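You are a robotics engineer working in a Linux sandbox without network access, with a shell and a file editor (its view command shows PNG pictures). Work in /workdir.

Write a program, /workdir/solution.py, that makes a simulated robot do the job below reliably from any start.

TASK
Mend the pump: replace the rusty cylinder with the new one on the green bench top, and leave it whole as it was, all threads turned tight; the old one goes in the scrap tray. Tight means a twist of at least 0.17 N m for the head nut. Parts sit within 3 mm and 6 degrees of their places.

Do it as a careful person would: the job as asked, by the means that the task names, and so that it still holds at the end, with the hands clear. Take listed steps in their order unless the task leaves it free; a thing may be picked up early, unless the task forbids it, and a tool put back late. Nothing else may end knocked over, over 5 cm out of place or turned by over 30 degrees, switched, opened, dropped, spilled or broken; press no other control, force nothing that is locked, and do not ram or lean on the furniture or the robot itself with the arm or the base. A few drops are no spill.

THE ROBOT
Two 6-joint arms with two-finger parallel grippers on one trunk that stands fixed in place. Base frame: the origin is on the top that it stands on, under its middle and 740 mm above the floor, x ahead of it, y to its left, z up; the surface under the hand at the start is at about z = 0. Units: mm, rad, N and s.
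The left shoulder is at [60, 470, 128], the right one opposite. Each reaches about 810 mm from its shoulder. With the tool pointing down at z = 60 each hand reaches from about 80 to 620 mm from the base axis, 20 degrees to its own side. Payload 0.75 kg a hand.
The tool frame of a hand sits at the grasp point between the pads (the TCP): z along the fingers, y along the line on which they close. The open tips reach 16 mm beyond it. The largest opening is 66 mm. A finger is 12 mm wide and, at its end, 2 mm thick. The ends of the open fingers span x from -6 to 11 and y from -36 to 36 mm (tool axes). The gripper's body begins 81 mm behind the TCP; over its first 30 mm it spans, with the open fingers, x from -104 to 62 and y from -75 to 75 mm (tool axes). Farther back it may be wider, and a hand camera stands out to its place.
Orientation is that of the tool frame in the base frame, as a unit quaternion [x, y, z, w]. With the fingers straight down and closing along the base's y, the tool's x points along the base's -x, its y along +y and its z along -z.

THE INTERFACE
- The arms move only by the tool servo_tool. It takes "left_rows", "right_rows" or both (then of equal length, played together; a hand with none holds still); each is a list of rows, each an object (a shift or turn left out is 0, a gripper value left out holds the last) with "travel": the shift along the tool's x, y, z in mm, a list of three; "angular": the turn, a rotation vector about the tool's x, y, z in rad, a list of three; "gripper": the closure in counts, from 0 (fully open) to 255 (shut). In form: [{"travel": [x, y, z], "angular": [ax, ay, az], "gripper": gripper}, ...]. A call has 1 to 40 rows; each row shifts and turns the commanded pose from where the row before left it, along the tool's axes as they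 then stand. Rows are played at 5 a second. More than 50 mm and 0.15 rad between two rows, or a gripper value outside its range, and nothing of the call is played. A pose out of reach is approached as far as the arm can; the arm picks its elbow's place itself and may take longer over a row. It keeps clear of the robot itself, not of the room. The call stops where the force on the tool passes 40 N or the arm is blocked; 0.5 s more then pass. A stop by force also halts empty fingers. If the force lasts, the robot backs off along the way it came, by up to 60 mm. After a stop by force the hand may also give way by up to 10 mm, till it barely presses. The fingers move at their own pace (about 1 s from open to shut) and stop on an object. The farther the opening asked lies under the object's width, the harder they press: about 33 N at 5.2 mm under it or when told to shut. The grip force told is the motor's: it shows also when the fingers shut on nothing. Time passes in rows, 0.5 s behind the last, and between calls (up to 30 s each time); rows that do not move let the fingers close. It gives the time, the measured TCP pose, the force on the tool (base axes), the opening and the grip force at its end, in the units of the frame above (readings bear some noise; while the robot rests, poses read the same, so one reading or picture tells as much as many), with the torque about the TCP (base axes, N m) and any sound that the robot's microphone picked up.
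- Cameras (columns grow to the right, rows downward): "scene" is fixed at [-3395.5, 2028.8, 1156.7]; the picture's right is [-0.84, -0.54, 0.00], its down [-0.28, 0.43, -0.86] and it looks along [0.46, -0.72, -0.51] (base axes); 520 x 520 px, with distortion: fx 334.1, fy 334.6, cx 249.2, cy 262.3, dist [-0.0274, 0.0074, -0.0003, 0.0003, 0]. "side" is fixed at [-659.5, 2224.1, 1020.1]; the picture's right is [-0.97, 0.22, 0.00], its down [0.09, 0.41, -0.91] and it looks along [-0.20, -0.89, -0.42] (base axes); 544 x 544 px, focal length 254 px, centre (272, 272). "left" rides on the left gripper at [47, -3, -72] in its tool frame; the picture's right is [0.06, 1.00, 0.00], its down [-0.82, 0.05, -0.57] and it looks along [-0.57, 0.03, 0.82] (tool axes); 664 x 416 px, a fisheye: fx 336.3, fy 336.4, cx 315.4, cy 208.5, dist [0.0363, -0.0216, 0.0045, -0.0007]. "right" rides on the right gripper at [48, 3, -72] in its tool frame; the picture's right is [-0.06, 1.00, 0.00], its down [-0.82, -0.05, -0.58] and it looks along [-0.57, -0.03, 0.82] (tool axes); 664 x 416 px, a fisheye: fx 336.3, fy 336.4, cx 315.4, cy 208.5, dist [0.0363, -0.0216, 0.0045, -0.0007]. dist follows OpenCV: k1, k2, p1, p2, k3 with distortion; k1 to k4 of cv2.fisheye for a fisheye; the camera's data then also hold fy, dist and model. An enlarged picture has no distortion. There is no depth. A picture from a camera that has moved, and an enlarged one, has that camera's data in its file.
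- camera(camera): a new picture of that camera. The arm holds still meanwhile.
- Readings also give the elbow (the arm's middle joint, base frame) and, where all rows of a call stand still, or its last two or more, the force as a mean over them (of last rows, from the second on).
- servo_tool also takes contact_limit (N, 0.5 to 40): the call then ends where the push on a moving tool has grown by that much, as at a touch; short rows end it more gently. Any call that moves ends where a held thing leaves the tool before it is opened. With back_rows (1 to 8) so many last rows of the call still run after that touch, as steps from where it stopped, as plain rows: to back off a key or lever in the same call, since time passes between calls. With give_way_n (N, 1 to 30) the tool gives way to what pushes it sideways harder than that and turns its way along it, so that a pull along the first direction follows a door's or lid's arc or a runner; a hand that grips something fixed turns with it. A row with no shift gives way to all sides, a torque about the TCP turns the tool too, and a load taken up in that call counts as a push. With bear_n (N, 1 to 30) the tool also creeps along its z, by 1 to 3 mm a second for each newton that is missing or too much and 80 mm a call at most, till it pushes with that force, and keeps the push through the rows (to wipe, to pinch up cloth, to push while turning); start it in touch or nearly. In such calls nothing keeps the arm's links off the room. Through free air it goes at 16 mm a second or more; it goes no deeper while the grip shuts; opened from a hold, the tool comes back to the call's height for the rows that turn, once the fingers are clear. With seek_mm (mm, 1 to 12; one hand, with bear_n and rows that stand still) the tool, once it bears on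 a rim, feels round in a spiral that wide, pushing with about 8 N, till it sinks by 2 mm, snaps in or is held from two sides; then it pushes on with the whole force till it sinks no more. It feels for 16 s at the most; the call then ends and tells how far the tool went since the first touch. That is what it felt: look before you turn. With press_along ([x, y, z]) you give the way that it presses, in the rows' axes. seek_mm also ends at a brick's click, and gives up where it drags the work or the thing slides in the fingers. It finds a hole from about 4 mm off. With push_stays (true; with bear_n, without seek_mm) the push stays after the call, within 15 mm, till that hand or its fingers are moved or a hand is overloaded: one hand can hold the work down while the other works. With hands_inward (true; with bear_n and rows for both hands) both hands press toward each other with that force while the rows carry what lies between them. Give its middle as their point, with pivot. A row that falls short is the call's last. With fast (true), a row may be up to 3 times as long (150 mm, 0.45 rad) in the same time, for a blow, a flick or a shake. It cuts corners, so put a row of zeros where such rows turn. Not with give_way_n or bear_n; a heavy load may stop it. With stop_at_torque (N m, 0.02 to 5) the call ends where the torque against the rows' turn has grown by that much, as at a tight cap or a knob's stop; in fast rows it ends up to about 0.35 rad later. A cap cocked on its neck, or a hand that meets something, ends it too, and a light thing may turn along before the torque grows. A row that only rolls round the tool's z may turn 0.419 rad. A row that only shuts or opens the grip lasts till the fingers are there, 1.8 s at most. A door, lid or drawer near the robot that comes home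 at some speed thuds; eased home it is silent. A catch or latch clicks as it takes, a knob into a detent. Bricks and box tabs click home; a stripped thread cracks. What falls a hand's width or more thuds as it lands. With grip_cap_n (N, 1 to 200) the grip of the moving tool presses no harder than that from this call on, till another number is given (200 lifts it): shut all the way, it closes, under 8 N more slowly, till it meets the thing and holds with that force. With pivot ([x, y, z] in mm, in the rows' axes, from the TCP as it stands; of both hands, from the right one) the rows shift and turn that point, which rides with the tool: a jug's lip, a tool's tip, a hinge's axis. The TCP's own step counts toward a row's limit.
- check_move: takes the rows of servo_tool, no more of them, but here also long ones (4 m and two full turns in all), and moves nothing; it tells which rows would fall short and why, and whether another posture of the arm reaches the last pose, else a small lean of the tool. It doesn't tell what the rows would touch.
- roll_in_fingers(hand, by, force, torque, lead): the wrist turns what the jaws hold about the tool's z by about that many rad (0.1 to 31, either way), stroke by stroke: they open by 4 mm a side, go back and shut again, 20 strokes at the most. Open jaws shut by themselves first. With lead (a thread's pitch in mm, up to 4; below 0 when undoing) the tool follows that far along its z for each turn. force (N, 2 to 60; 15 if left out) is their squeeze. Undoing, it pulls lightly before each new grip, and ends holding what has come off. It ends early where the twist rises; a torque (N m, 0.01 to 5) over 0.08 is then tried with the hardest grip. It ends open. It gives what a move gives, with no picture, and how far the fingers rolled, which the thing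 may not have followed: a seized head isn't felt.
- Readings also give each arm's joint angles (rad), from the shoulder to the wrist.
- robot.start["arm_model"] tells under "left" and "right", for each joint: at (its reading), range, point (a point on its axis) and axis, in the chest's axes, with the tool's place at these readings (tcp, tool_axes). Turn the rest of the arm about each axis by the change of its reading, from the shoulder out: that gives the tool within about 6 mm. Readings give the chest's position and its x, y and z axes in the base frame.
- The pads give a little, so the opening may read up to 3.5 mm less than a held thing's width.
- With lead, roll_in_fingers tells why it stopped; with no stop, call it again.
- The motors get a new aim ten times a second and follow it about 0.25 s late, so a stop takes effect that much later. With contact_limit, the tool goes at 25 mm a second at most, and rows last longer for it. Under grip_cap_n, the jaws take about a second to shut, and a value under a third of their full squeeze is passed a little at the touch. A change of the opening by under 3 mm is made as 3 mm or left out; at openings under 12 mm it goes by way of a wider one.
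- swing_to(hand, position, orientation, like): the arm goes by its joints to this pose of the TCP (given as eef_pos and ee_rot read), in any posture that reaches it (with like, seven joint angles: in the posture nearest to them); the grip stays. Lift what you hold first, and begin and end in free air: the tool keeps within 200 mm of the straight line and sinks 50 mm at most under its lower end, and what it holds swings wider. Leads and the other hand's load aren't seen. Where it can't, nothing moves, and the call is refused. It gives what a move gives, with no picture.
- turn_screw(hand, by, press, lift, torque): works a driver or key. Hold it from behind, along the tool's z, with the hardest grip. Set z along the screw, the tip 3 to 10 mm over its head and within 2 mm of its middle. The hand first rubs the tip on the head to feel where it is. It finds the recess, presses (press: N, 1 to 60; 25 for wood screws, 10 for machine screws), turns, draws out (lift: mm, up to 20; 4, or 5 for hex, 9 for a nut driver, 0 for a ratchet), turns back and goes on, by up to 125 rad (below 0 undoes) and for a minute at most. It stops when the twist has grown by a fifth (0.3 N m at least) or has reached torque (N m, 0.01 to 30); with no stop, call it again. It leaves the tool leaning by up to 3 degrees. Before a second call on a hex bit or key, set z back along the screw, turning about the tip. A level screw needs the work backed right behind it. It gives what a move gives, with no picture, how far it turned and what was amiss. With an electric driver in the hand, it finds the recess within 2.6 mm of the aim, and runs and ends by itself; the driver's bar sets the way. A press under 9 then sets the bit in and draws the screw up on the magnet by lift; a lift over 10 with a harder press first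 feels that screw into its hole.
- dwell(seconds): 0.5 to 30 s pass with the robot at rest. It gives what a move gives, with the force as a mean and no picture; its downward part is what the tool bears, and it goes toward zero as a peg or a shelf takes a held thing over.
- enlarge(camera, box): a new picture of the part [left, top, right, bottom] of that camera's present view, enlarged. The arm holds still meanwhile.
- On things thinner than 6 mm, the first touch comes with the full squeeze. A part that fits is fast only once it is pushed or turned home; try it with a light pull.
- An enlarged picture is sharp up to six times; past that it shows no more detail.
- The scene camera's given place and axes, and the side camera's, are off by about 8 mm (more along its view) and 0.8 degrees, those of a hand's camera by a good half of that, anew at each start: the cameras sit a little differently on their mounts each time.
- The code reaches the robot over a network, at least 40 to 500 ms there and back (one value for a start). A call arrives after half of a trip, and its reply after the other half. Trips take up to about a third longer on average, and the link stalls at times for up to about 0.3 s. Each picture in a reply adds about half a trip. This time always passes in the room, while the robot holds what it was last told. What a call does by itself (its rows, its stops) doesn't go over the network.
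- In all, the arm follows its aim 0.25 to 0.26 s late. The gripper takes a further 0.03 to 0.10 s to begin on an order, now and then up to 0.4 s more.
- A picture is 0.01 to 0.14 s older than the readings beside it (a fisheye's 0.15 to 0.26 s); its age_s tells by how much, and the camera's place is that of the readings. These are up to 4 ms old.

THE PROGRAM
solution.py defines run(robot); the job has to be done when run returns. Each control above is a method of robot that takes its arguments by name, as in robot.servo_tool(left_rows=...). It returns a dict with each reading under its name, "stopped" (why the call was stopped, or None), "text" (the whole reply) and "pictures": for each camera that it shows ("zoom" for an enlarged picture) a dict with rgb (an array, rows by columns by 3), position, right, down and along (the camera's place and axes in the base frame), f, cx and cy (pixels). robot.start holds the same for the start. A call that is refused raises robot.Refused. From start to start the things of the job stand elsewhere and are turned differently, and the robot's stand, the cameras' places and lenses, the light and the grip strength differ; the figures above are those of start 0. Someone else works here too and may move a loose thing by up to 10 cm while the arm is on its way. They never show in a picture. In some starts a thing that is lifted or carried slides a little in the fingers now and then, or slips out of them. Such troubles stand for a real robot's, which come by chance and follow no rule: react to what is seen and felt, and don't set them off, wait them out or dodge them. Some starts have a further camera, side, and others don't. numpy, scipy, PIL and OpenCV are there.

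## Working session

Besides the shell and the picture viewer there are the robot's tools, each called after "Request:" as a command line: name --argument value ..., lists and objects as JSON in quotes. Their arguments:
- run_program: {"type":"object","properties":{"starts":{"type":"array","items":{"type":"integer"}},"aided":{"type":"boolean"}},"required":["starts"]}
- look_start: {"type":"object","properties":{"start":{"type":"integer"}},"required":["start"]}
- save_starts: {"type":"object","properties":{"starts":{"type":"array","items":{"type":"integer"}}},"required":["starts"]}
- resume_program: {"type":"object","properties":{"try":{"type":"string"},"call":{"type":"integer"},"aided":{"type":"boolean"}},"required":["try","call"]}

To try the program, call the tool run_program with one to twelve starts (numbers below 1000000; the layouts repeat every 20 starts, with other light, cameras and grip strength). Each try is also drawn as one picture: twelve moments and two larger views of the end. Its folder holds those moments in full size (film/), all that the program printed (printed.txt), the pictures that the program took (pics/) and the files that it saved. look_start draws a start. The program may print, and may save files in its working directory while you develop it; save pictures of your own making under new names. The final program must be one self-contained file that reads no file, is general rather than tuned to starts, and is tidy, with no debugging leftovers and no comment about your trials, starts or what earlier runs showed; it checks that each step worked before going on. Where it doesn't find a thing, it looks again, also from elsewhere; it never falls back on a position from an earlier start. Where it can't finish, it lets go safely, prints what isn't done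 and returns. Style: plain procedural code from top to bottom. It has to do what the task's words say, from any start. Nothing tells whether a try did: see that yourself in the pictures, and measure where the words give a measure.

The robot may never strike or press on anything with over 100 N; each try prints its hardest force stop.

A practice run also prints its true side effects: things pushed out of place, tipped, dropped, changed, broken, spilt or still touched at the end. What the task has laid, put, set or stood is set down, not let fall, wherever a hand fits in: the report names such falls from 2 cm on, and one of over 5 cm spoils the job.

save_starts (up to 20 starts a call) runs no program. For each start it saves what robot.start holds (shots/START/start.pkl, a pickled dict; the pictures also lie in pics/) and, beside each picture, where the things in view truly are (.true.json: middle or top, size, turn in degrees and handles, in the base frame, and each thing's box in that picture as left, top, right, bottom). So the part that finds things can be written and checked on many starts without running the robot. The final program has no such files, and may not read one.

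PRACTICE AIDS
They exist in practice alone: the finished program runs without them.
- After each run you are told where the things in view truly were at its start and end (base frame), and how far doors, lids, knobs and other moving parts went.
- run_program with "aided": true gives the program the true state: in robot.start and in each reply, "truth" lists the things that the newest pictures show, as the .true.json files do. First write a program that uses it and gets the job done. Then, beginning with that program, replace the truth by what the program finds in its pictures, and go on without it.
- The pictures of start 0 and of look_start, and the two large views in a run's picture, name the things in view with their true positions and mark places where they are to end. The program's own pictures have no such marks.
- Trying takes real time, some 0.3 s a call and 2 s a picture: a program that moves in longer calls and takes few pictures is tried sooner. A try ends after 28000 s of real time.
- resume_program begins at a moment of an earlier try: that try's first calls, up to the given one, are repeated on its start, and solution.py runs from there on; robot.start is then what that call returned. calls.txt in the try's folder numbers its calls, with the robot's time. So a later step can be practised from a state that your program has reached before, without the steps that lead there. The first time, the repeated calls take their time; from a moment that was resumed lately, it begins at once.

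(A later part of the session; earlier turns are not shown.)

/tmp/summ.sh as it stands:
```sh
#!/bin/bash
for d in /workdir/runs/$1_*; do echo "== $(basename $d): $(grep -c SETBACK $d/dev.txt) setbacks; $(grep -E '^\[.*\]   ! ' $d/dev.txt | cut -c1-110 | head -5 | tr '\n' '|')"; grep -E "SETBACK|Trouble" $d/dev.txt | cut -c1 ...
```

Request:
run_program --starts '[604,605,606,607,608,609,610,611,612,613,614,615]'

```text
start 604: the program ran to its end; ended at 1013 s after 565 calls; force stops 0; side effects: none; picture: runs/081_start604/film.png
truly, at the start (base frame, mm): cylinder middle [164.0, -298.0, 25.0], turned 40.0 degrees; valve plate middle [125.0, 75.0, 154.0], turned -90.0 degrees; head gasket middle [125.0, 75.0, 160.0], turned -90.0 degrees; head cover middle [125.0, 75.0, 176.0], turned -90.0 degrees; cylinder middle [125.0, -115.0, 125.0], turned -90.0 degrees; valve plate middle [125.0, -115.0, 154.0], turned -90.0 degrees; head gasket middle [125.0, -115.0, 160.0], turned -90.0 degrees; head cover middle [125.0, -115.0, 175.0], turned -90.0 degrees; copper pipe middle [125.0, -20.0, 203.0], turned -90.0 degrees; head nut middle [86.0, 75.0, 194.0], turned -90.0 degrees; head nut middle [164.0, 75.0, 194.0], turned -90.0 degrees; head nut middle [86.0, -115.0, 194.0], turned -90.0 degrees; head nut middle [164.0, -115.0, 194.0], turned -90.0 degrees; rusty cylinder middle [125.0, 75.0, 125.0], turned -90.0 degrees; pump scrap top [111.0, 282.0, 4.0], turned -121.0 degrees; leaflet middle [321.0, -326.0, 133.0], turned -91.0 degrees
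truly, at the end (base frame, mm): cylinder middle [126.0, 75.0, 125.0], turned 115.0 degrees; valve plate middle [126.0, 75.0, 154.0], turned -90.0 degrees; head gasket middle [124.0, 75.0, 160.0], turned -90.0 degrees; head cover middle [124.0, 74.0, 175.0], turned -90.0 degrees; cylinder middle [125.0, -115.0, 125.0], turned -90.0 degrees; valve plate middle [125.0, -115.0, 154.0], turned -90.0 degrees; head gasket middle [125.0, -115.0, 160.0], turned -90.0 degrees; head cover middle [125.0, -115.0, 175.0], turned -90.0 degrees; copper pipe middle [124.0, -20.0, 203.0], turned -90.0 degrees; head nut middle [86.0, 75.0, 194.0], turned -22.0 degrees; head nut middle [164.0, 75.0, 194.0], turned 54.0 degrees; head nut middle [86.0, -115.0, 194.0], turned -90.0 degrees; head nut middle [164.0, -115.0, 194.0], turned -90.0 degrees; rusty cylinder middle [113.0, 281.0, 29.0], turned -90.0 degrees; pump scrap top [111.0, 282.0, 4.0], turned -121.0 degrees; leaflet middle [321.0, -326.0, 133.0], turned -91.0 degrees
The pump is mended.

start 605: the program ran to its end; ended at 1017 s after 523 calls; force stops 0; side effects: none; picture: runs/081_start605/film.png
truly, at the start (base frame, mm): cylinder middle [91.0, -277.0, 25.0], turned 2.0 degrees; valve plate middle [125.0, 125.0, 154.0], turned -90.0 degrees; head gasket middle [125.0, 125.0, 160.0], turned -90.0 degrees; head cover middle [125.0, 125.0, 176.0], turned -90.0 degrees; cylinder middle [125.0, -65.0, 125.0], turned -90.0 degrees; valve plate middle [125.0, -65.0, 154.0], turned -90.0 degrees; head gasket middle [125.0, -65.0, 160.0], turned -90.0 degrees; head cover middle [125.0, -65.0, 175.0], turned -90.0 degrees; copper pipe middle [125.0, 30.0, 203.0], turned -90.0 degrees; head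 nut middle [164.0, 125.0, 194.0], turned -90.0 degrees; head nut middle [164.0, -65.0, 194.0], turned -90.0 degrees; rusty cylinder middle [125.0, 125.0, 125.0], turned -90.0 degrees; pump scrap top [273.0, 291.0, 4.0], turned -56.0 degrees; scrap tray middle [273.0, 291.0, 13.0], turned -56.0 degrees; leaflet middle [316.0, -221.0, 133.0], turned -86.0 degrees
truly, at the end (base frame, mm): cylinder middle [125.0, 124.0, 125.0], turned 66.0 degrees; valve plate middle [125.0, 125.0, 154.0], turned -90.0 degrees; head gasket middle [125.0, 126.0, 160.0], turned -90.0 degrees; head cover middle [125.0, 125.0, 175.0], turned -90.0 degrees; cylinder middle [125.0, -65.0, 125.0], turned -90.0 degrees; valve plate middle [125.0, -65.0, 154.0], turned -90.0 degrees; head gasket middle [125.0, -65.0, 160.0], turned -90.0 degrees; head cover middle [125.0, -65.0, 175.0], turned -90.0 degrees; copper pipe middle [125.0, 30.0, 203.0], turned -90.0 degrees; head nut middle [86.0, 125.0, 194.0], turned -32.0 degrees; head nut middle [164.0, 125.0, 194.0], turned 87.0 degrees; head nut middle [86.0, -65.0, 194.0], turned -90.0 degrees; head nut middle [164.0, -65.0, 194.0], turned -90.0 degrees; rusty cylinder middle [273.0, 289.0, 29.0], turned -90.0 degrees; pump scrap top [273.0, 291.0, 4.0], turned -56.0 degrees; leaflet middle [316.0, -221.0, 133.0], turned -86.0 degrees
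The pump is mended.

start 606: the program ran to its end; ended at 1014 s after 553 calls; force stops 0; side effects: none; picture: runs/081_start606/film.png
truly, at the start (base frame, mm): cylinder middle [211.0, -227.0, 25.0], turned 131.0 degrees; head gasket middle [175.0, 125.0, 160.0], turned -90.0 degrees; head cover middle [175.0, 125.0, 176.0], turned -90.0 degrees; cylinder middle [175.0, -65.0, 125.0], turned -90.0 degrees; valve plate middle [175.0, -65.0, 154.0], turned -90.0 degrees; head gasket middle [175.0, -65.0, 160.0], turned -90.0 degrees; head cover middle [175.0, -65.0, 175.0], turned -90.0 degrees; copper pipe middle [175.0, 30.0, 203.0], turned -90.0 degrees; head nut middle [136.0, 125.0, 194.0], turned -90.0 degrees; head nut middle [214.0, 125.0, 194.0], turned -90.0 degrees; head nut middle [214.0, -65.0, 194.0], turned -90.0 degrees; rusty cylinder middle [175.0, 125.0, 125.0], turned -90.0 degrees; pump scrap top [355.0, 140.0, 4.0], turned 113.0 degrees; leaflet middle [370.0, -303.0, 133.0], turned -92.0 degrees; scrap tray middle [355.0, 140.0, 13.0], turned 113.0 degrees
truly, at the end (base frame, mm): cylinder middle [175.0, 125.0, 125.0], turned 120.0 degrees; valve plate middle [175.0, 125.0, 154.0], turned -90.0 degrees; head gasket middle [175.0, 125.0, 160.0], turned -90.0 degrees; head cover middle [175.0, 125.0, 175.0], turned -90.0 degrees; cylinder middle [175.0, -65.0, 125.0], turned -90.0 degrees; valve plate middle [175.0, -65.0, 154.0], turned -90.0 degrees; head gasket middle [175.0, -65.0, 160.0], turned -90.0 degrees; head cover middle [175.0, -65.0, 175.0], turned -90.0 degrees; copper pipe middle [175.0, 31.0, 203.0], turned -90.0 degrees; head nut middle [214.0, 125.0, 194.0], turned 56.0 degrees; head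 nut middle [136.0, -65.0, 194.0], turned -90.0 degrees; head nut middle [214.0, -65.0, 194.0], turned -90.0 degrees; rusty cylinder middle [353.0, 138.0, 29.0], turned -60.0 degrees; pump scrap top [355.0, 140.0, 4.0], turned 113.0 degrees; leaflet middle [370.0, -303.0, 133.0], turned -92.0 degrees; scrap tray middle [355.0, 140.0, 13.0], turned 113.0 degrees
The pump is mended.

start 607: the program ran to its end; ended at 1108 s after 549 calls; force stops 0; side effects: none; picture: runs/081_start607/film.png
truly, at the start (base frame, mm): cylinder middle [120.0, -334.0, 25.0], turned -121.0 degrees; valve plate middle [125.0, 75.0, 154.0], turned -90.0 degrees; head gasket middle [125.0, 75.0, 160.0], turned -90.0 degrees; head cover middle [125.0, 75.0, 176.0], turned -90.0 degrees; cylinder middle [125.0, -115.0, 125.0], turned -90.0 degrees; valve plate middle [125.0, -115.0, 154.0], turned -90.0 degrees; head gasket middle [125.0, -115.0, 160.0], turned -90.0 degrees; head cover middle [125.0, -115.0, 175.0], turned -90.0 degrees; copper pipe middle [125.0, -20.0, 203.0], turned -90.0 degrees; head nut middle [86.0, 75.0, 194.0], turned -90.0 degrees; head nut middle [164.0, 75.0, 194.0], turned -90.0 degrees; head nut middle [86.0, -115.0, 194.0], turned -90.0 degrees; head nut middle [164.0, -115.0, 194.0], turned -90.0 degrees; rusty cylinder middle [125.0, 75.0, 125.0], turned -90.0 degrees; pump scrap top [178.0, 286.0, 4.0], turned -94.0 degrees; leaflet middle [324.0, -361.0, 133.0], turned -91.0 degrees
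truly, at the end (base frame, mm): cylinder middle [126.0, 75.0, 125.0], turned -27.0 degrees; valve plate middle [125.0, 74.0, 154.0], turned -90.0 degrees; head gasket middle [125.0, 75.0, 160.0], turned -90.0 degrees; head cover middle [125.0, 75.0, 175.0], turned -90.0 degrees; cylinder middle [125.0, -115.0, 125.0], turned -90.0 degrees; valve plate middle [125.0, -115.0, 154.0], turned -90.0 degrees; head gasket middle [125.0, -115.0, 160.0], turned -90.0 degrees; head cover middle [125.0, -115.0, 175.0], turned -90.0 degrees; copper pipe middle [125.0, -21.0, 203.0], turned -90.0 degrees; head nut middle [86.0, 75.0, 194.0], turned -34.0 degrees; head nut middle [164.0, 75.0, 194.0], turned 25.0 degrees; head nut middle [86.0, -115.0, 194.0], turned -90.0 degrees; head nut middle [164.0, -115.0, 194.0], turned -90.0 degrees; rusty cylinder middle [179.0, 284.0, 29.0], turned -90.0 degrees; pump scrap top [178.0, 286.0, 4.0], turned -94.0 degrees; leaflet middle [324.0, -361.0, 133.0], turned -91.0 degrees
The pump is mended.

start 608: the program ran to its end; ended at 1180 s after 555 calls; force stops 0; side effects: none; picture: runs/081_start608/film.png
truly, at the start (base frame, mm): cylinder middle [206.0, -213.0, 25.0], turned 109.0 degrees; head gasket middle [175.0, 125.0, 160.0], turned -90.0 degrees; head cover middle [175.0, 125.0, 176.0], turned -90.0 degrees; cylinder middle [175.0, -65.0, 125.0], turned -90.0 degrees; valve plate middle [175.0, -65.0, 154.0], turned -90.0 degrees; head gasket middle [175.0, -65.0, 160.0], turned -90.0 degrees; head cover middle [175.0, -65.0, 175.0], turned -90.0 degrees; copper pipe middle [175.0, 30.0, 203.0], turned -90.0 degrees; head nut middle [136.0, 125.0, 194.0], turned -90.0 degrees; head nut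 middle [214.0, 125.0, 194.0], turned -90.0 degrees; head nut middle [214.0, -65.0, 194.0], turned -90.0 degrees; rusty cylinder middle [175.0, 125.0, 125.0], turned -90.0 degrees; pump scrap top [300.0, 250.0, 4.0], turned -70.0 degrees; scrap tray middle [300.0, 250.0, 13.0], turned -70.0 degrees; leaflet middle [400.0, -229.0, 133.0], turned -90.0 degrees
truly, at the end (base frame, mm): cylinder middle [175.0, 125.0, 125.0], turned 84.0 degrees; valve plate middle [175.0, 125.0, 154.0], turned -90.0 degrees; head gasket middle [175.0, 124.0, 160.0], turned -90.0 degrees; head cover middle [175.0, 124.0, 175.0], turned -90.0 degrees; cylinder middle [175.0, -65.0, 125.0], turned -90.0 degrees; valve plate middle [175.0, -65.0, 154.0], turned -90.0 degrees; head gasket middle [175.0, -65.0, 160.0], turned -90.0 degrees; head cover middle [175.0, -65.0, 175.0], turned -90.0 degrees; copper pipe middle [175.0, 29.0, 203.0], turned -90.0 degrees; head nut middle [136.0, 125.0, 194.0], turned -40.0 degrees; head nut middle [214.0, 125.0, 194.0], turned 85.0 degrees; head nut middle [136.0, -65.0, 194.0], turned -90.0 degrees; head nut middle [214.0, -65.0, 194.0], turned -90.0 degrees; rusty cylinder middle [299.0, 249.0, 29.0], turned -90.0 degrees; pump scrap top [301.0, 250.0, 4.0], turned -70.0 degrees; leaflet middle [400.0, -229.0, 133.0], turned -90.0 degrees
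The pump is mended.

start 609: the program ran to its end; ended at 1596 s after 843 calls; force stops 0; side effects: none; picture: runs/081_start609/film.png
truly, at the start (base frame, mm): cylinder middle [30.0, -242.0, 25.0], turned 57.0 degrees; valve plate middle [175.0, 125.0, 154.0], turned -90.0 degrees; head gasket middle [175.0, 125.0, 160.0], turned -90.0 degrees; head cover middle [175.0, 125.0, 176.0], turned -90.0 degrees; cylinder middle [175.0, -65.0, 125.0], turned -90.0 degrees; valve plate middle [175.0, -65.0, 154.0], turned -90.0 degrees; head gasket middle [175.0, -65.0, 160.0], turned -90.0 degrees; head cover middle [175.0, -65.0, 175.0], turned -90.0 degrees; copper pipe middle [175.0, 30.0, 203.0], turned -90.0 degrees; head nut middle [136.0, 125.0, 194.0], turned -90.0 degrees; head nut middle [214.0, 125.0, 194.0], turned -90.0 degrees; head nut middle [136.0, -65.0, 194.0], turned -90.0 degrees; head nut middle [214.0, -65.0, 194.0], turned -90.0 degrees; rusty cylinder middle [175.0, 125.0, 125.0], turned -90.0 degrees; pump scrap top [291.0, 281.0, 4.0], turned -70.0 degrees; scrap tray middle [291.0, 281.0, 13.0], turned -70.0 degrees
truly, at the end (base frame, mm): cylinder middle [176.0, 125.0, 125.0], turned 46.0 degrees; valve plate middle [175.0, 125.0, 154.0], turned -90.0 degrees; head gasket middle [175.0, 125.0, 160.0], turned -90.0 degrees; head cover middle [175.0, 125.0, 175.0], turned -90.0 degrees; cylinder middle [175.0, -65.0, 125.0], turned -90.0 degrees; valve plate middle [175.0, -65.0, 154.0], turned -90.0 degrees; head gasket middle [175.0, -65.0, 160.0], turned -90.0 degrees; head cover middle [175.0, -65.0, 175.0], turned -90.0 degrees; copper pipe middle [175.0, 30.0, 203.0], turned -90.0 degrees; head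 nut middle [136.0, 125.0, 194.0], turned -69.0 degrees; head nut middle [214.0, 125.0, 194.0], turned 89.0 degrees; head nut middle [136.0, -65.0, 194.0], turned -90.0 degrees; head nut middle [214.0, -65.0, 194.0], turned -90.0 degrees; rusty cylinder middle [291.0, 279.0, 29.0], turned -90.0 degrees; pump scrap top [292.0, 281.0, 4.0], turned -70.0 degrees; leaflet middle [377.0, -193.0, 133.0], turned -88.0 degrees
Setback: the gasket slipped out of the fingers.
Setback: the gasket does not sit right.
The pump is mended.

start 610: the program ran to its end; ended at 1067 s after 577 calls; force stops 0; side effects: none; picture: runs/081_start610/film.png
truly, at the start (base frame, mm): cylinder middle [96.0, -288.0, 25.0], turned 46.0 degrees; valve plate middle [125.0, 75.0, 154.0], turned -90.0 degrees; head gasket middle [125.0, 75.0, 160.0], turned -90.0 degrees; head cover middle [125.0, 75.0, 176.0], turned -90.0 degrees; cylinder middle [125.0, -115.0, 125.0], turned -90.0 degrees; valve plate middle [125.0, -115.0, 154.0], turned -90.0 degrees; head gasket middle [125.0, -115.0, 160.0], turned -90.0 degrees; head cover middle [125.0, -115.0, 175.0], turned -90.0 degrees; copper pipe middle [125.0, -20.0, 203.0], turned -90.0 degrees; head nut middle [86.0, 75.0, 194.0], turned -90.0 degrees; head nut middle [164.0, 75.0, 194.0], turned -90.0 degrees; head nut middle [86.0, -115.0, 194.0], turned -90.0 degrees; head nut middle [164.0, -115.0, 194.0], turned -90.0 degrees; rusty cylinder middle [125.0, 75.0, 125.0], turned -90.0 degrees; pump scrap top [108.0, 280.0, 4.0], turned -118.0 degrees; leaflet middle [349.0, -303.0, 133.0], turned -90.0 degrees
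truly, at the end (base frame, mm): cylinder middle [124.0, 75.0, 125.0], turned 20.0 degrees; valve plate middle [126.0, 74.0, 154.0], turned -90.0 degrees; head gasket middle [125.0, 74.0, 160.0], turned -90.0 degrees; head cover middle [125.0, 74.0, 175.0], turned -90.0 degrees; cylinder middle [125.0, -115.0, 125.0], turned -90.0 degrees; valve plate middle [125.0, -115.0, 154.0], turned -90.0 degrees; head gasket middle [125.0, -115.0, 160.0], turned -90.0 degrees; head cover middle [125.0, -115.0, 175.0], turned -90.0 degrees; copper pipe middle [125.0, -20.0, 203.0], turned -90.0 degrees; head nut middle [164.0, 75.0, 194.0], turned 25.0 degrees; head nut middle [86.0, -115.0, 194.0], turned -90.0 degrees; head nut middle [164.0, -115.0, 194.0], turned -90.0 degrees; rusty cylinder middle [108.0, 280.0, 29.0], turned -90.0 degrees; pump scrap top [108.0, 280.0, 4.0], turned -118.0 degrees; leaflet middle [349.0, -303.0, 133.0], turned -90.0 degrees; scrap tray middle [108.0, 280.0, 13.0], turned -118.0 degrees
Setback: the pipe does not sit right.
The pump is mended.

start 611: the program ran to its end; ended at 1137 s after 581 calls; force stops 0; side effects: none; picture: runs/081_start611/film.png
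truly, at the start (base frame, mm): cylinder middle [153.0, -361.0, 25.0], turned -144.0 degrees; head cover middle [125.0, 25.0, 176.0], turned -90.0 degrees; cylinder middle [125.0, -165.0, 125.0], turned -90.0 degrees; valve plate middle [125.0, -165.0, 154.0], turned -90.0 degrees; head gasket middle [125.0, -165.0, 160.0], turned -90.0 degrees; head cover middle [125.0, -165.0, 175.0], turned -90.0 degrees; copper pipe middle [125.0, -70.0, 203.0], turned -90.0 degrees; rusty cylinder middle [125.0, 25.0, 125.0], turned -90.0 degrees; pump scrap top [36.0, 189.0, 4.0], turned -60.0 degrees; leaflet middle [330.0, -401.0, 133.0], turned -91.0 degrees; chip shield middle [150.0, 640.0, 29.0], turned 0.0 degrees; collet block middle [150.0, 690.0, 9.0], turned -90.0 degrees
truly, at the end (base frame, mm): cylinder middle [125.0, 26.0, 125.0], turned -19.0 degrees; valve plate middle [126.0, 25.0, 154.0], turned -90.0 degrees; head gasket middle [126.0, 24.0, 160.0], turned -90.0 degrees; head cover middle [126.0, 24.0, 175.0], turned -90.0 degrees; cylinder middle [125.0, -165.0, 125.0], turned -90.0 degrees; valve plate middle [125.0, -165.0, 154.0], turned -90.0 degrees; head gasket middle [125.0, -165.0, 160.0], turned -90.0 degrees; head cover middle [125.0, -165.0, 175.0], turned -90.0 degrees; copper pipe middle [126.0, -70.0, 203.0], turned -90.0 degrees; head nut middle [86.0, 25.0, 194.0], turned 28.0 degrees; head nut middle [164.0, 25.0, 194.0], turned 25.0 degrees; head nut middle [86.0, -165.0, 194.0], turned -90.0 degrees; head nut middle [164.0, -165.0, 194.0], turned -90.0 degrees; rusty cylinder middle [35.0, 187.0, 29.0], turned -45.0 degrees; pump scrap top [36.0, 189.0, 4.0], turned -60.0 degrees; leaflet middle [330.0, -401.0, 133.0], turned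 -91.0 degrees
The pump is mended.

start 612: the program ran to its end; ended at 1290 s after 569 calls; force stops 0; side effects: none; picture: runs/081_start612/film.png
truly, at the start (base frame, mm): cylinder middle [128.0, -305.0, 25.0], turned -133.0 degrees; valve plate middle [175.0, 125.0, 154.0], turned -90.0 degrees; head gasket middle [175.0, 125.0, 160.0], turned -90.0 degrees; head cover middle [175.0, 125.0, 176.0], turned -90.0 degrees; cylinder middle [175.0, -65.0, 125.0], turned -90.0 degrees; valve plate middle [175.0, -65.0, 154.0], turned -90.0 degrees; head gasket middle [175.0, -65.0, 160.0], turned -90.0 degrees; head cover middle [175.0, -65.0, 175.0], turned -90.0 degrees; copper pipe middle [175.0, 30.0, 203.0], turned -90.0 degrees; head nut middle [136.0, 125.0, 194.0], turned -90.0 degrees; head nut middle [214.0, 125.0, 194.0], turned -90.0 degrees; head nut middle [136.0, -65.0, 194.0], turned -90.0 degrees; head nut middle [214.0, -65.0, 194.0], turned -90.0 degrees; rusty cylinder middle [175.0, 125.0, 125.0], turned -90.0 degrees; pump scrap top [307.0, 260.0, 4.0], turned -106.0 degrees; scrap tray middle [307.0, 260.0, 13.0], turned -106.0 degrees
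truly, at the end (base frame, mm): cylinder middle [175.0, 125.0, 125.0], turned -54.0 degrees; valve plate middle [175.0, 125.0, 154.0], turned -90.0 degrees; head gasket middle [175.0, 124.0, 160.0], turned -90.0 degrees; head cover middle [175.0, 125.0, 175.0], turned -90.0 degrees; cylinder middle [175.0, -65.0, 125.0], turned -90.0 degrees; valve plate middle [175.0, -65.0, 154.0], turned -90.0 degrees; head gasket middle [175.0, -65.0, 160.0], turned -90.0 degrees; head cover middle [175.0, -65.0, 175.0], turned -90.0 degrees; copper pipe middle [174.0, 30.0, 203.0], turned -90.0 degrees; head nut middle [136.0, 125.0, 194.0], turned -57.0 degrees; head nut middle [214.0, 125.0, 194.0], turned 121.0 degrees; head nut middle [136.0, -65.0, 194.0], turned -90.0 degrees; head nut middle [214.0, -65.0, 194.0], turned -90.0 degrees; rusty cylinder middle [309.0, 259.0, 29.0], turned -90.0 degrees; pump scrap top [308.0, 260.0, 4.0], turned -106.0 degrees; leaflet middle [371.0, -169.0, 133.0], turned -87.0 degrees
The pump is mended.

start 613: the program ran to its end; ended at 1176 s after 564 calls; force stops 0; side effects: none; picture: runs/081_start613/film.png
truly, at the start (base frame, mm): cylinder middle [54.0, -264.0, 25.0], turned -119.0 degrees; valve plate middle [175.0, 25.0, 154.0], turned -90.0 degrees; head gasket middle [175.0, 25.0, 160.0], turned -90.0 degrees; head cover middle [175.0, 25.0, 176.0], turned -90.0 degrees; cylinder middle [175.0, -165.0, 125.0], turned -90.0 degrees; valve plate middle [175.0, -165.0, 154.0], turned -90.0 degrees; head gasket middle [175.0, -165.0, 160.0], turned -90.0 degrees; head cover middle [175.0, -165.0, 175.0], turned -90.0 degrees; copper pipe middle [175.0, -70.0, 203.0], turned -90.0 degrees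; head nut middle [136.0, 25.0, 194.0], turned -90.0 degrees; head nut middle [214.0, 25.0, 194.0], turned -90.0 degrees; head nut middle [136.0, -165.0, 194.0], turned -90.0 degrees; head nut middle [214.0, -165.0, 194.0], turned -90.0 degrees; rusty cylinder middle [175.0, 25.0, 125.0], turned -90.0 degrees; pump scrap top [135.0, 202.0, 4.0], turned -121.0 degrees; leaflet middle [375.0, -423.0, 133.0], turned -91.0 degrees
truly, at the end (base frame, mm): cylinder middle [175.0, 25.0, 125.0], turned 136.0 degrees; valve plate middle [176.0, 25.0, 154.0], turned -90.0 degrees; head gasket middle [174.0, 25.0, 160.0], turned -90.0 degrees; head cover middle [174.0, 25.0, 175.0], turned -90.0 degrees; cylinder middle [175.0, -165.0, 125.0], turned -90.0 degrees; valve plate middle [175.0, -165.0, 154.0], turned -90.0 degrees; head gasket middle [175.0, -165.0, 160.0], turned -90.0 degrees; head cover middle [175.0, -165.0, 175.0], turned -90.0 degrees; copper pipe middle [175.0, -69.0, 203.0], turned -90.0 degrees; head nut middle [136.0, 25.0, 194.0], turned -9.0 degrees; head nut middle [214.0, 25.0, 194.0], turned 32.0 degrees; head nut middle [136.0, -165.0, 194.0], turned -90.0 degrees; head nut middle [214.0, -165.0, 194.0], turned -90.0 degrees; rusty cylinder middle [135.0, 202.0, 29.0], turned -90.0 degrees; pump scrap top [135.0, 202.0, 4.0], turned -121.0 degrees; leaflet middle [375.0, -423.0, 133.0], turned -91.0 degrees
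The pump is mended.

start 614: the program ran to its end; ended at 1250 s after 613 calls; force stops 0; side effects: none; picture: runs/081_start614/film.png
truly, at the start (base frame, mm): cylinder middle [70.0, -255.0, 25.0], turned 145.0 degrees; valve plate middle [125.0, 125.0, 154.0], turned -90.0 degrees; head gasket middle [125.0, 125.0, 160.0], turned -90.0 degrees; head cover middle [125.0, 125.0, 176.0], turned -90.0 degrees; cylinder middle [125.0, -65.0, 125.0], turned -90.0 degrees; valve plate middle [125.0, -65.0, 154.0], turned -90.0 degrees; head gasket middle [125.0, -65.0, 160.0], turned -90.0 degrees; head cover middle [125.0, -65.0, 175.0], turned -90.0 degrees; head nut middle [164.0, 125.0, 194.0], turned -90.0 degrees; head nut middle [164.0, -65.0, 194.0], turned -90.0 degrees; rusty cylinder middle [125.0, 125.0, 125.0], turned -90.0 degrees; pump scrap top [283.0, 216.0, 4.0], turned -81.0 degrees; scrap tray middle [283.0, 216.0, 13.0], turned -81.0 degrees; leaflet middle [330.0, -208.0, 133.0], turned -94.0 degrees
truly, at the end (base frame, mm): cylinder middle [125.0, 126.0, 125.0], turned -136.0 degrees; valve plate middle [125.0, 125.0, 154.0], turned -90.0 degrees; head gasket middle [126.0, 125.0, 160.0], turned -90.0 degrees; head cover middle [126.0, 125.0, 175.0], turned -90.0 degrees; cylinder middle [125.0, -65.0, 125.0], turned -90.0 degrees; valve plate middle [125.0, -65.0, 154.0], turned -90.0 degrees; head gasket middle [125.0, -65.0, 160.0], turned -90.0 degrees; head cover middle [125.0, -65.0, 175.0], turned -90.0 degrees; copper pipe middle [125.0, 30.0, 203.0], turned -90.0 degrees; head nut middle [86.0, 125.0, 194.0], turned 36.0 degrees; head nut middle [164.0, 125.0, 194.0], turned -6.0 degrees; head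 nut middle [86.0, -65.0, 194.0], turned -90.0 degrees; head nut middle [164.0, -65.0, 194.0], turned -90.0 degrees; rusty cylinder middle [283.0, 215.0, 29.0], turned -88.0 degrees; pump scrap top [283.0, 216.0, 4.0], turned -81.0 degrees; leaflet middle [330.0, -208.0, 133.0], turned -94.0 degrees
Setback: the cylinder is not where it was.
The pump is mended.

start 615: the program ran to its end; ended at 1128 s after 601 calls; force stops 0; side effects: none; picture: runs/081_start615/film.png
truly, at the start (base frame, mm): cylinder middle [119.0, -272.0, 25.0], turned -68.0 degrees; valve plate middle [125.0, 75.0, 154.0], turned -90.0 degrees; head gasket middle [125.0, 75.0, 160.0], turned -90.0 degrees; head cover middle [125.0, 75.0, 176.0], turned -90.0 degrees; cylinder middle [125.0, -115.0, 125.0], turned -90.0 degrees; valve plate middle [125.0, -115.0, 154.0], turned -90.0 degrees; head gasket middle [125.0, -115.0, 160.0], turned -90.0 degrees; head cover middle [125.0, -115.0, 175.0], turned -90.0 degrees; copper pipe middle [125.0, -20.0, 203.0], turned -90.0 degrees; head nut middle [86.0, 75.0, 194.0], turned -90.0 degrees; head nut middle [164.0, 75.0, 194.0], turned -90.0 degrees; head nut middle [86.0, -115.0, 194.0], turned -90.0 degrees; head nut middle [164.0, -115.0, 194.0], turned -90.0 degrees; rusty cylinder middle [125.0, 75.0, 125.0], turned -90.0 degrees; pump scrap top [167.0, 274.0, 4.0], turned -60.0 degrees; leaflet middle [317.0, -307.0, 133.0], turned -94.0 degrees
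truly, at the end (base frame, mm): cylinder middle [125.0, 76.0, 125.0], turned -138.0 degrees; valve plate middle [125.0, 75.0, 154.0], turned -90.0 degrees; head gasket middle [124.0, 76.0, 160.0], turned -90.0 degrees; head cover middle [124.0, 76.0, 175.0], turned -90.0 degrees; cylinder middle [125.0, -115.0, 125.0], turned -90.0 degrees; valve plate middle [125.0, -115.0, 154.0], turned -90.0 degrees; head gasket middle [125.0, -115.0, 160.0], turned -90.0 degrees; head cover middle [125.0, -115.0, 175.0], turned -90.0 degrees; copper pipe middle [124.0, -20.0, 203.0], turned -90.0 degrees; head nut middle [86.0, 75.0, 194.0], turned -5.0 degrees; head nut middle [164.0, 75.0, 194.0], turned -135.0 degrees; head nut middle [86.0, -115.0, 194.0], turned -90.0 degrees; head nut middle [164.0, -115.0, 194.0], turned -90.0 degrees; rusty cylinder middle [167.0, 276.0, 29.0], turned -90.0 degrees; pump scrap top [167.0, 274.0, 4.0], turned -60.0 degrees; leaflet middle [317.0, -307.0, 133.0], turned -94.0 degrees
Setback: the nut is not where it was.
The pump is mended.
```

```bash
cd /workdir && /tmp/summ.sh 081; grep -vE "truth|locate" runs/081_start609/dev.txt | sed -n '/SETBACK/,/CHECKPOINT build_head/p' | cut -c1-190 | head -120
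```

```text
== 081_start604: 0 setbacks; 
== 081_start605: 0 setbacks; 
== 081_start606: 0 setbacks; 
== 081_start607: 0 setbacks; 
== 081_start608: 0 setbacks; 
== 081_start609: 2 setbacks; [276 p68]   ! servo_tool  ['heard: thud']|
[276 p68] SETBACK build_head the gasket slipped out of the fingers
[536 p142] SETBACK build_head the gasket does not sit right
== 081_start610: 1 setbacks; 
[553 p111] SETBACK fit_pipe the pipe does not sit right
== 081_start611: 0 setbacks; 
== 081_start612: 0 setbacks; 
== 081_start613: 0 setbacks; 
== 081_start614: 1 setbacks; 
[203 p50] SETBACK fit_cylinder the cylinder is not where it was
== 081_start615: 1 setbacks; 
[406 p89] SETBACK fit_nuts the nut is not where it was
[276 p68] SETBACK build_head the gasket slipped out of the fingers
[276 p68] CHECKPOINT call276
[289 p72]   guess gasket 4 0.83 0.13 [-121. -286.   16.] 27
[300 p75] closely gasket 3 0.03 0.01 [-115. -289.   30.] 84
[300 p75]   guess gasket 4 1.00 0.02 [ -43. -102.  212.] 165
[309 p78] closely gasket 3 0.40 0.10 [ -23. -124.  162.] 137
[309 p78]   guess gasket 4 0.65 0.05 [-76. -88. 211.] 16
[318 p81] closely gasket 3 0.51 0.12 [ -22. -107.  161.] 158
[318 p81]   guess gasket 4 0.56 0.04 [-143. -286.   17.] 24
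[318 p81]   guess gasket 4 0.53 0.04 [-148. -246.   38.] 24
[318 p81]   guess gasket 4 0.53 0.03 [-59.  62.  45.] 67
[318 p81]   guess gasket 4 0.41 0.04 [-30.  95. 173.] 30
[318 p81]   guess gasket 4 0.32 0.03 [-15.  86. 149.] 36
[318 p81]   guess gasket 4 0.25 0.02 [ 10.  66. 151.] 50
[318 p81]   guess gasket 4 0.34 0.06 [-16. 119. 150.] 48
[318 p81]   guess gasket 4 0.31 0.05 [-24.  77. 130.] 46
[318 p81]   guess gasket 4 0.30 0.04 [-27. 102. 137.] 49
[318 p81]   guess gasket 4 0.20 0.02 [ -2.  73. 171.] 55
[318 p81]   guess gasket 4 0.28 0.04 [ 22.  63. 163.] 48
[320 p82]    grip left 0.91 161 cover [0.4 0.7 3.7] [0.1 0.2 0.5] at [ 54.9 313.  301.6] 0.7
[323 p83]    grip left 0.92 161 cover [-0.  0.  0.] [-0.1  0.  -0. ] at [113.8 412.4  32. ] 0.8
[325 p83]    press [0.7 0.5 0.9] [ 0.  -0.   0.2] F [-5.8, 0.9, 13.5] slack [  2   8   6   1 -13  -2] open 55.5
[329 p84]    spot left 0.97 163 cover [ 0.8 -0.   0. ] [0.1 0.  0. ] at [115.8 415.8  -3.1]
[341 p88]   guess gasket 4 0.59 0.15 [ 30. -89. 216.] 150
[351 p91] closely gasket 3 0.71 0.04 [ 41. -92. 125.] 132
[351 p91]   guess gasket 4 0.52 0.14 [ 52. -80. 209.] 176
[351 p91]   guess gasket 4 0.53 0.12 [ 10. -86. 209.] 172
[351 p91]   guess gasket 4 0.49 0.13 [ 11. -79. 223.] 29
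[351 p91]   guess gasket 4 0.48 0.11 [   2. -100.  204.] 13
[351 p91]   guess gasket 4 0.50 0.09 [ -47. -111.  200.] 17
[351 p91]   guess gasket 4 0.45 0.14 [ 47. -76. 206.] 8
[351 p91]   guess gasket 4 0.42 0.06 [  25. -125.  208.] 179
[351 p91]   guess gasket 4 0.33 0.21 [-61.  63. 188.] 9
[351 p91]   guess gasket 4 0.32 0.21 [-49.  80. 190.] 9
[351 p91]   guess gasket 4 0.28 0.16 [ 38.  73. 218.] 5
[351 p91]   guess gasket 4 0.30 0.20 [-57. 124. 197.] 8
[351 p91]   guess gasket 4 0.23 0.12 [ 55. 102. 221.] 3
[351 p91]   guess gasket 4 0.27 0.17 [-56. 146. 200.] 8
[351 p91]   guess gasket 4 0.17 0.10 [ 14. 136. 199.] 14
[351 p91]   guess gasket 4 0.25 0.17 [ 10.  77. 187.] 12
[354 p91] set right cover left width 55.5 pick 0.0 set 0.0 tilt 0.0 to 0.0 [205. 490.  -4.] fails 0.0
[356 p92]    spot left 0.94 165 cover [ 0.1 -0.9 -0.3] [-0.1 -0.  -0.1] at [115.9 414.8  -3.3]
[358 p93]    spot left 0.97 166 cover [-0.5  0.7 -0.1] [ 0. -0. -0.] at [115.4 415.5  -3.5]
[363 p93] close in cover [-0.5  0.3 -0.2] [ 0.1  0.3 -0.4]
[364 p93] grab cover 55.9
[367 p94]    grip left 0.88 155 cover [ 0.6 -0.1 -0.2] [ 0.  -0.1  0. ] at [116.3 415.7  25.9] 0.3
[369 p95]    grip left 0.87 151 cover [-0.  0.  0.] [-0. -0.  0.] at [205.8 489.5  32.1] 0.3
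[371 p95]    press [-0.5 -0.7  0.5] [ 0.  -0.1 -0. ] F [-5.3, -0.7, 6.2] slack [-2  8 -1  0 -7 -1] open 55.9
[375 p96]    spot left 0.95 162 cover [ 0.9 -1.2  0.4] [-0.1 -0.  -0.2] at [205.4 488.1  -3.1]
[388 p100]   guess gasket 4 0.51 0.11 [  4. 196. 152.] 56
[397 p103] closely gasket 3 0.25 0.06 [ 20. 188.  31.] 123
[397 p103]   guess gasket 4 0.46 0.18 [106. 281.  13.] 175
[397 p103]   guess gasket 4 0.90 0.01 [ 20.  73. 145.] 32
[406 p106] closely gasket 3 0.25 0.04 [ 16.  59. 123.] 137
[406 p106]   guess gasket 4 0.67 0.02 [ 21.  98. 162.] 29
[415 p109] closely gasket 3 0.18 0.05 [ 16. 110. 143.] 89
[415 p109]   guess gasket 4 0.88 0.01 [ 40. 110. 182.] 30
[415 p109]   guess gasket 4 0.64 0.01 [ -1.  72. 183.] 69
[415 p109]   guess gasket 4 0.46 0.02 [-39.  62. 157.] 58
[415 p109]   guess gasket 4 0.45 0.01 [ 20.  92. 180.] 39
[415 p109]   guess gasket 4 0.00 0.00 [ -3.  48. 156.] 52
[415 p109]   guess gasket 4 0.35 0.16 [ 89. 307.  28.] 78
[415 p109]   guess gasket 4 0.34 0.12 [105. 313.  31.] 77
[415 p109]   guess gasket 4 0.32 0.12 [124. 288.  18.] 155
[415 p109]   guess gasket 4 0.33 0.18 [ 95. 313.  43.] 80
[427 p113]   guess gasket 4 0.56 0.12 [  44. -112.  197.] 31
[437 p116] closely gasket 3 0.44 0.06 [  33. -108.  138.] 56
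[437 p116]   guess gasket 4 0.47 0.24 [ 31.  12. 201.] 4
[437 p116]   guess gasket 4 0.40 0.22 [ 48.  44. 199.] 4
[437 p116]   guess gasket 4 0.37 0.09 [ 116. -386.   31.] 154
[437 p116]   guess gasket 4 0.38 0.19 [ 53.  78. 197.] 4
[437 p116]   guess gasket 4 0.32 0.09 [ 114. -402.   21.] 28
[437 p116]   guess gasket 4 0.22 0.05 [ 101. -386.   30.] 23
[437 p116]   guess gasket 4 0.30 0.10 [ 27.  50. 198.] 3
[437 p116]   guess gasket 4 0.29 0.14 [ 60. 122. 194.] 4
[437 p116]   guess gasket 4 0.32 0.19 [ 90.  43. 146.] 6
[437 p116]   guess gasket 4 0.24 0.11 [ 52. 106. 196.] 4
[437 p116]   guess gasket 4 0.28 0.15 [ 75.  67. 197.] 4
[450 p120]   guess gasket 4 0.52 0.26 [165. 265.  42.] 99
[459 p123] closely gasket 3 0.41 0.14 [136. 257.  19.] 168
[459 p123]   guess gasket 4 0.47 0.21 [136. 201.  47.] 79
[459 p123]   guess gasket 4 0.46 0.21 [ 97. 306.  28.] 97
[459 p123]   guess gasket 4 0.28 0.04 [-24.  46. 125.] 42
[459 p123]   guess gasket 4 0.35 0.16 [120. 309.  48.] 100
[459 p123]   guess gasket 4 0.33 0.13 [137. 201.  48.] 101
[459 p123]   guess gasket 4 0.34 0.16 [167. 269.  37.] 82
[459 p123]   guess gasket 4 0.36 0.24 [ 31.  65. 187.] 11
[459 p123]   guess gasket 4 0.33 0.17 [100. 302.  50.] 83
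[459 p123]   guess gasket 4 0.23 0.09 [  6. 128. 151.] 58
[459 p123]   guess gasket 4 0.28 0.13 [ 13.  53. 225.] 5
[459 p123]   guess gasket 4 0.29 0.16 [ 29. 114. 233.] 7
[459 p123]   guess gasket 4 0.27 0.15 [ 28.  93. 229.] 7
[459 p123]   guess gasket 4 0.23 0.12 [  3. 111. 194.] 13
[471 p127]   guess gasket 4 0.78 0.38 [-82. 103.  42.] 53
[480 p130] closely gasket 3 0.86 0.45 [-82. 103.  42.] 53
[480 p130]    found left 
[483 p130] set right gasket left width 57.9 pick -23.0 set -30.0 tilt 53.0 to 0.0 [-155.  220.    1.] fails 0.0
[485 p131]    spot left 0.81 130 gasket [-0.1  0.2  0.9] [ 0.  -0.  -0.1] at [-80.7 103.4  42.1]
[487 p132]    spot left 0.87 132 gasket [ 0.1 -0.1 -0.1] [-0.   0.3  0. ] at [-80.6 103.4  42. ]
[490 p132] close in gasket [ 0.1  0.3 -0.3] [ 0.1  0.2 -0. ]
[491 p132] grab gasket 57.7
[494 p133]    grip left 0.80 117 gasket [-0.7 -0.1 -0.1] [0.1 0.  0.3] at [-85.3 105.2  76.2] 52.6
[497 p134]    grip left 0.84 125 gasket [-0.   0.   0.2] [-0.   0.2 -0.1] at [-152.7  217.5   37.9] 0.7
[499 p134]    press [ 0.1 -0.3  0.9] [-0.2 -0.3  0.2] F [0.3, 4.1, 10.4] slack [ -3   8   4  -2 -14   1] open 57.7
[503 p135]    spot left 0.97 76 gasket [0.4 0.6 0.5] [0.1 0.1 0.1] at [-153.8  220.     1. ]
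[507 p136]    spot left 0.97 76 gasket [ 0.3 -0.7  0. ] [-0. -0. -0.] at [-153.5  219.4    1. ]
[509 p137]    spot left 0.96 70 gasket [ 0.5  0.  -0.3] [-0.1 -0.   0.1] at [-153.   219.4    0.8]
[514 p137] close in gasket [-0.8  0.6  0.7] [ 0.1  0.2 -0.3]
[515 p137] grab gasket 57.7
[518 p138]    grip left 0.95 71 gasket [ 0.5  0.  -0.3] [-0.   0.1  0.1] at [-152.4  219.6   31.2] 0.1
[522 p139]    grip left 0.91 67 gasket [ 0.1 -0.  -0.1] [0.2 0.5 0.1] at [ -0.2  94.8 211.9] 0.7
[524 p140]    grip left 0.95 70 gasket [-0.3  0.4  1.3] [-0.2 -1.3 -0.1] at [  0.4  95.3 196. ] 1.1
[527 p140]   above [0.3 1.  0.5] [ 0.  -0.3  0.1]
[528 p140]    press [-0.2  0.1  0. ] [-0.2 -0.1  0.1] F [-2.0, 4.5, -4.6] slack [-1  3  0  1  1 -3] open 57.7
[529 p141]    grip left 0.86 64 gasket [-0.  0.  0.] [-0.1  0.1  0.1] at [  0.1  95.1 189.8] 0.1
[530 p141]    press [-0.1  0.1  0.3] [-0.   0.1 -0.1] F [-0.3, -0.4, 0.4] slack [ 0  1  3 -1 -4  2] open 57.7
[531 p141]    press [0.7 0.1 0.8] [-0.1  0.   0.1] F [0.5, -1.7, 1.8] slack [ 2  1  5 -1 -5  0] open 57.7
[532 p141]    press [ 0.4 -0.1  0.1] [-0.   0.2 -0. ] F [-0.2, -3.3, 5.3] slack [  2   1   9  -3 -10   3] open 57.7
[536 p142]    spot left 0.86 54 gasket [-0.  -0.5 -2.2] [-0.  0. -0.] at [ -0.   94.5 155.8]
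[536 p142] SETBACK build_head the gasket does not sit right
```

```bash
cd /workdir && grep -vE "truth" runs/081_start610/dev.txt | sed -n '/CHECKPOINT fit_nuts/,$p' | cut -c1-190 | head -60; grep -vE "truth" runs/079_start525/dev.txt | grep -B12 -A10 "does not sit right" | cut -c1-190
```

```text
[517 p100] CHECKPOINT fit_nuts
[520 p101]    spot right 0.95 77 pipe [-0.2 -0.  -0.3] [-0.  0. -0.] at [ -0.  -95.2 208.7]
[522 p102]    spot right 0.92 57 pipe [ 2.8  0.1 -0.4] [-0.   0.   0.1] at [  2.8 -95.2 208.3]
[524 p102] close in pipe [-0.1 -0.6  0.3] [ 0.  -0.1 -0.2]
[525 p102] grab pipe 8.2
[528 p103]    grip right 0.84 43 pipe [-0.6 -0.1 -0.8] [-0.2  0.4  0. ] at [  3.2 -95.8 256.7] 0.2
[535 p105]    grip left 0.63 158 pipe [ 2.4  0.4 -1.4] [-0.1 -0.1 -0. ] at [  0.2  -1.  257.2] 0.3
[539 p107]    grip left 0.59 149 pipe [-1.4 -0.4 -0.6] [1.2 0.5 0. ] at [ -0.1   1.2 242.2] 1.2
[542 p107]   above [ 0.3 -0.6 -1.1] [-0.3 -0.  -0.1]
[543 p107]    press [ 0.5  0.4 -1.5] [-0.1 -0.1 -0.1] F [0.2, 1.7, 0.0] slack [ 0 -2  2  2 -1 -2] open 8.2
[546 p109]    grip left 0.67 144 pipe [ 0.6 -0.6  0.1] [-1.3 -0.4  0.3] at [  1.2  -0.5 231.2] 1.3
[547 p109]    press [ 0.4  0.1 -2.9] [ 1.2 -0.  -0. ] F [0.2, 1.7, 6.3] slack [ 2 14  8 -3 -1  1] open 6.6
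[553 p111]    spot left 0.51 127 pipe [0. 0. 0.] [0. 0. 0.] at [  0.2  -0.3 224. ]
[553 p111] SETBACK fit_pipe the pipe does not sit right
[553 p111] CHECKPOINT call553
[567 p115]    locate right 0.58 385 [0. 0. 0.] [0. 0. 0.]
[567 p115]   guess pipe 4 0.70 0.47 [ -0.  -0. 224.] 0
[576 p118] closely pipe 3 0.79 0.50 [ -0.  -1. 224.] 1
[576 p118]    found right 
[577 p118] CHECKPOINT fit_pipe
[563 p115]    spot right 0.85 50 pipe [-0.2  0.1 -0.1] [-0.   0.  -0.2] at [ -0.8 -97.  209.4]
[565 p116]    spot right 0.93 57 pipe [-0.1  0.   0.1] [0.  0.1 0.2] at [ -0.9 -97.  209.5]
[570 p116] close in pipe [ 0.7  0.2 -0. ] [-0.1 -0.2  0.1]
[571 p116] grab pipe 8.8
[574 p117]    grip right 0.87 52 pipe [-0.5 -0.1 -0.2] [ 0.8  0.5 -0.2] at [ -0.7 -97.9 256.1] 0.6
[581 p119]    grip left 0.62 154 pipe [0.5 0.4 1.1] [-2.   0.   0.4] at [ -0.3   2.  253.6] 2.1
[585 p121]    grip left 0.66 168 pipe [-1.   0.  -1.5] [ 2.5 -0.  -0.7] at [ -0.5   1.3 241.7] 2.4
[588 p121]   above [-0.9 -0.2  0.7] [ 0.1  0.  -0. ]
[589 p121]    press [ 0.1 -0.7  1.5] [ 0.2 -0.1  0.4] F [0.5, 0.4, -1.7] slack [ 1  4  3  0 -4  7] open 8.8
[592 p123]    grip left 0.59 132 pipe [ 0.6 -0.7  0.6] [-1.9 -0.5  0.5] at [  1.   -1.  233.8] 2.0
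[593 p123]    press [-0.3  0.   0.2] [1.6 0.  0.3] F [1.3, 7.3, 12.2] slack [ 2 17 10 -6  0  6] open 8.8
[599 p125]    spot left 0.60 149 pipe [ 2.1 -3.8 -1.6] [-0.2 -0.  -0.2] at [  2.3  -3.7 222.4]
[599 p125] SETBACK fit_pipe the pipe does not sit right
[599 p125] CHECKPOINT call599
[613 p129]    locate left 0.64 434 [-0.1 -0.3 -0.3] [ 0.2  0.1 -0.2]
[613 p129]   guess pipe 4 0.67 0.45 [ -0.   1. 224.] 0
[622 p132] closely pipe 3 0.55 0.36 [ -0.   1. 224.] 0
[622 p132]    found left 
[623 p132] CHECKPOINT fit_pipe
```

```bash
cd /workdir && grep -vE "truth|locate" runs/081_start609/dev.txt | sed -n '/gasket does not sit right/,/CHECKPOINT build_head/p' | cut -c1-190 | head -60; python3 dev/view.py 081_start609 x.png 3 0.8 69 70 71 72 124 125 126 127 129
```

```text
[536 p142] SETBACK build_head the gasket does not sit right
[536 p142] CHECKPOINT call536
[540 p143]    spot left 0.81 50 gasket [ 0.2 -0.1 -1.1] [-0.  -0.  -0.1] at [  0.1  94.4 154.7]
[542 p144]    spot left 0.76 52 gasket [ 0.4 -0.  -0.2] [0.  0.1 0.1] at [  0.5  94.3 154.5]
[547 p144] close in gasket [-0.6 -0.6  0.3] [-0.   0.1 -0.1]
[548 p144] grab gasket 57.7
[551 p145]    grip left 0.73 57 gasket [ 0.1  0.  -0.8] [-0.   1.2 -0.1] at [ -0.3  94.4 204.7] 1.4
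[554 p146]    grip left 0.76 59 gasket [ 0. -0.  0.] [-0.1 -0.   0. ] at [  0.1  94.5 213.2] 0.1
[556 p147]    grip left 0.74 58 gasket [0.  0.1 0.2] [ 0.1 -0.5  0.1] at [  0.2  95.4 199.2] 0.6
[559 p147]   above [-0.1  0.9  1.6] [-0.1 -0.1  0.1]
[560 p147]    press [-0.1  1.1 -1.2] [0.2 0.  0.1] F [-1.0, -0.9, 0.3] slack [ 0  1 -2  1 -2 -2] open 57.7
[561 p148]    grip left 0.88 69 gasket [ 0.1  0.2 -2.6] [-0.2 -1.4 -0.1] at [ -0.3  96.3 190.4] 1.4
[562 p148]    press [-0.1  0.7  0.1] [-0.1 -0.1  0. ] F [-0.1, -1.3, 0.8] slack [ 0  5 -2  1  0  0] open 57.7
[563 p148]    press [ 0.2 -0.1 -0.2] [-0.1 -0.1  0. ] F [0.4, -3.6, 1.9] slack [ 0  1  1  1 -1 -1] open 57.7
[564 p148]    press [-0.1  0.6 -2.8] [ 0.2 -0.   0.1] F [0.3, -3.9, 0.8] slack [ 0  0  1  1 -4 -2] open 57.7
[568 p149]    spot left 0.86 57 gasket [-0.4  0.5  0.3] [ 0.  -0.  -0.3] at [ -0.4  95.5 158.3]
[571 p150]    spot left 0.96 155 cover [-1.5  1.  -0.1] [0.2 0.1 0.1] at [203.9 489.1  -3.3]
[573 p151]    spot left 0.91 157 cover [ 0.6 -0.2  0.2] [ 0.1  0.  -0.1] at [204.5 488.9  -3.1]
[578 p151] close in cover [-1.1  0.9 -0.2] [0.1 0.1 0.2]
[579 p151] grab cover 55.9
[582 p152]    grip left 0.95 168 cover [-0.1  0.1  0.3] [-0.1 -0.2 -0. ] at [202.8 488.5  25.6] 0.2
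[585 p153]    grip left 0.90 159 cover [-0.1  0.   0.1] [0. 0. 0.] at [  0.   93.9 205.8] 0.2
[587 p154]    grip left 0.89 158 cover [-0. -0. -0.] [ 0.1 -0.   0. ] at [ -0.6  94.5 193. ] 0.1
[590 p154]   above [ 0.  -0.2 -0. ] [-0.1 -0.  -0.2]
[591 p154]    press [ 0.4 -0.2 -0.5] [ 0.  -0.1  0.2] F [-0.4, 0.5, -4.2] slack [ 0 -1  3  2 -2 -4] open 55.9
[592 p155]    grip left 0.91 161 cover [ 0.  0. -0.] [-0.1  0.  -0. ] at [  0.5  94.9 184.5] 0.2
[593 p155]    press [-0.1  0.1 -0.7] [-0. -0. -0.] F [0.2, -3.0, -2.1] slack [0 1 0 0 0 0] open 55.9
[594 p155]    press [ 0.9 -0.4 -0.2] [-0.1 -0.3 -0. ] F [0.3, -0.8, -3.0] slack [0 0 2 4 1 0] open 55.9
[595 p155]    press [ 0.5 -0.6  0.2] [-0.2 -0.2  0. ] F [1.4, -3.8, 3.7] slack [ 0  2  9  2 -7 -1] open 55.9
[599 p156]    spot left 0.93 150 cover [ 0.2  0.  -0.3] [-0.  -0.1 -0.1] at [  0.2  95.  157.7]
[599 p156] CHECKPOINT build_head
```

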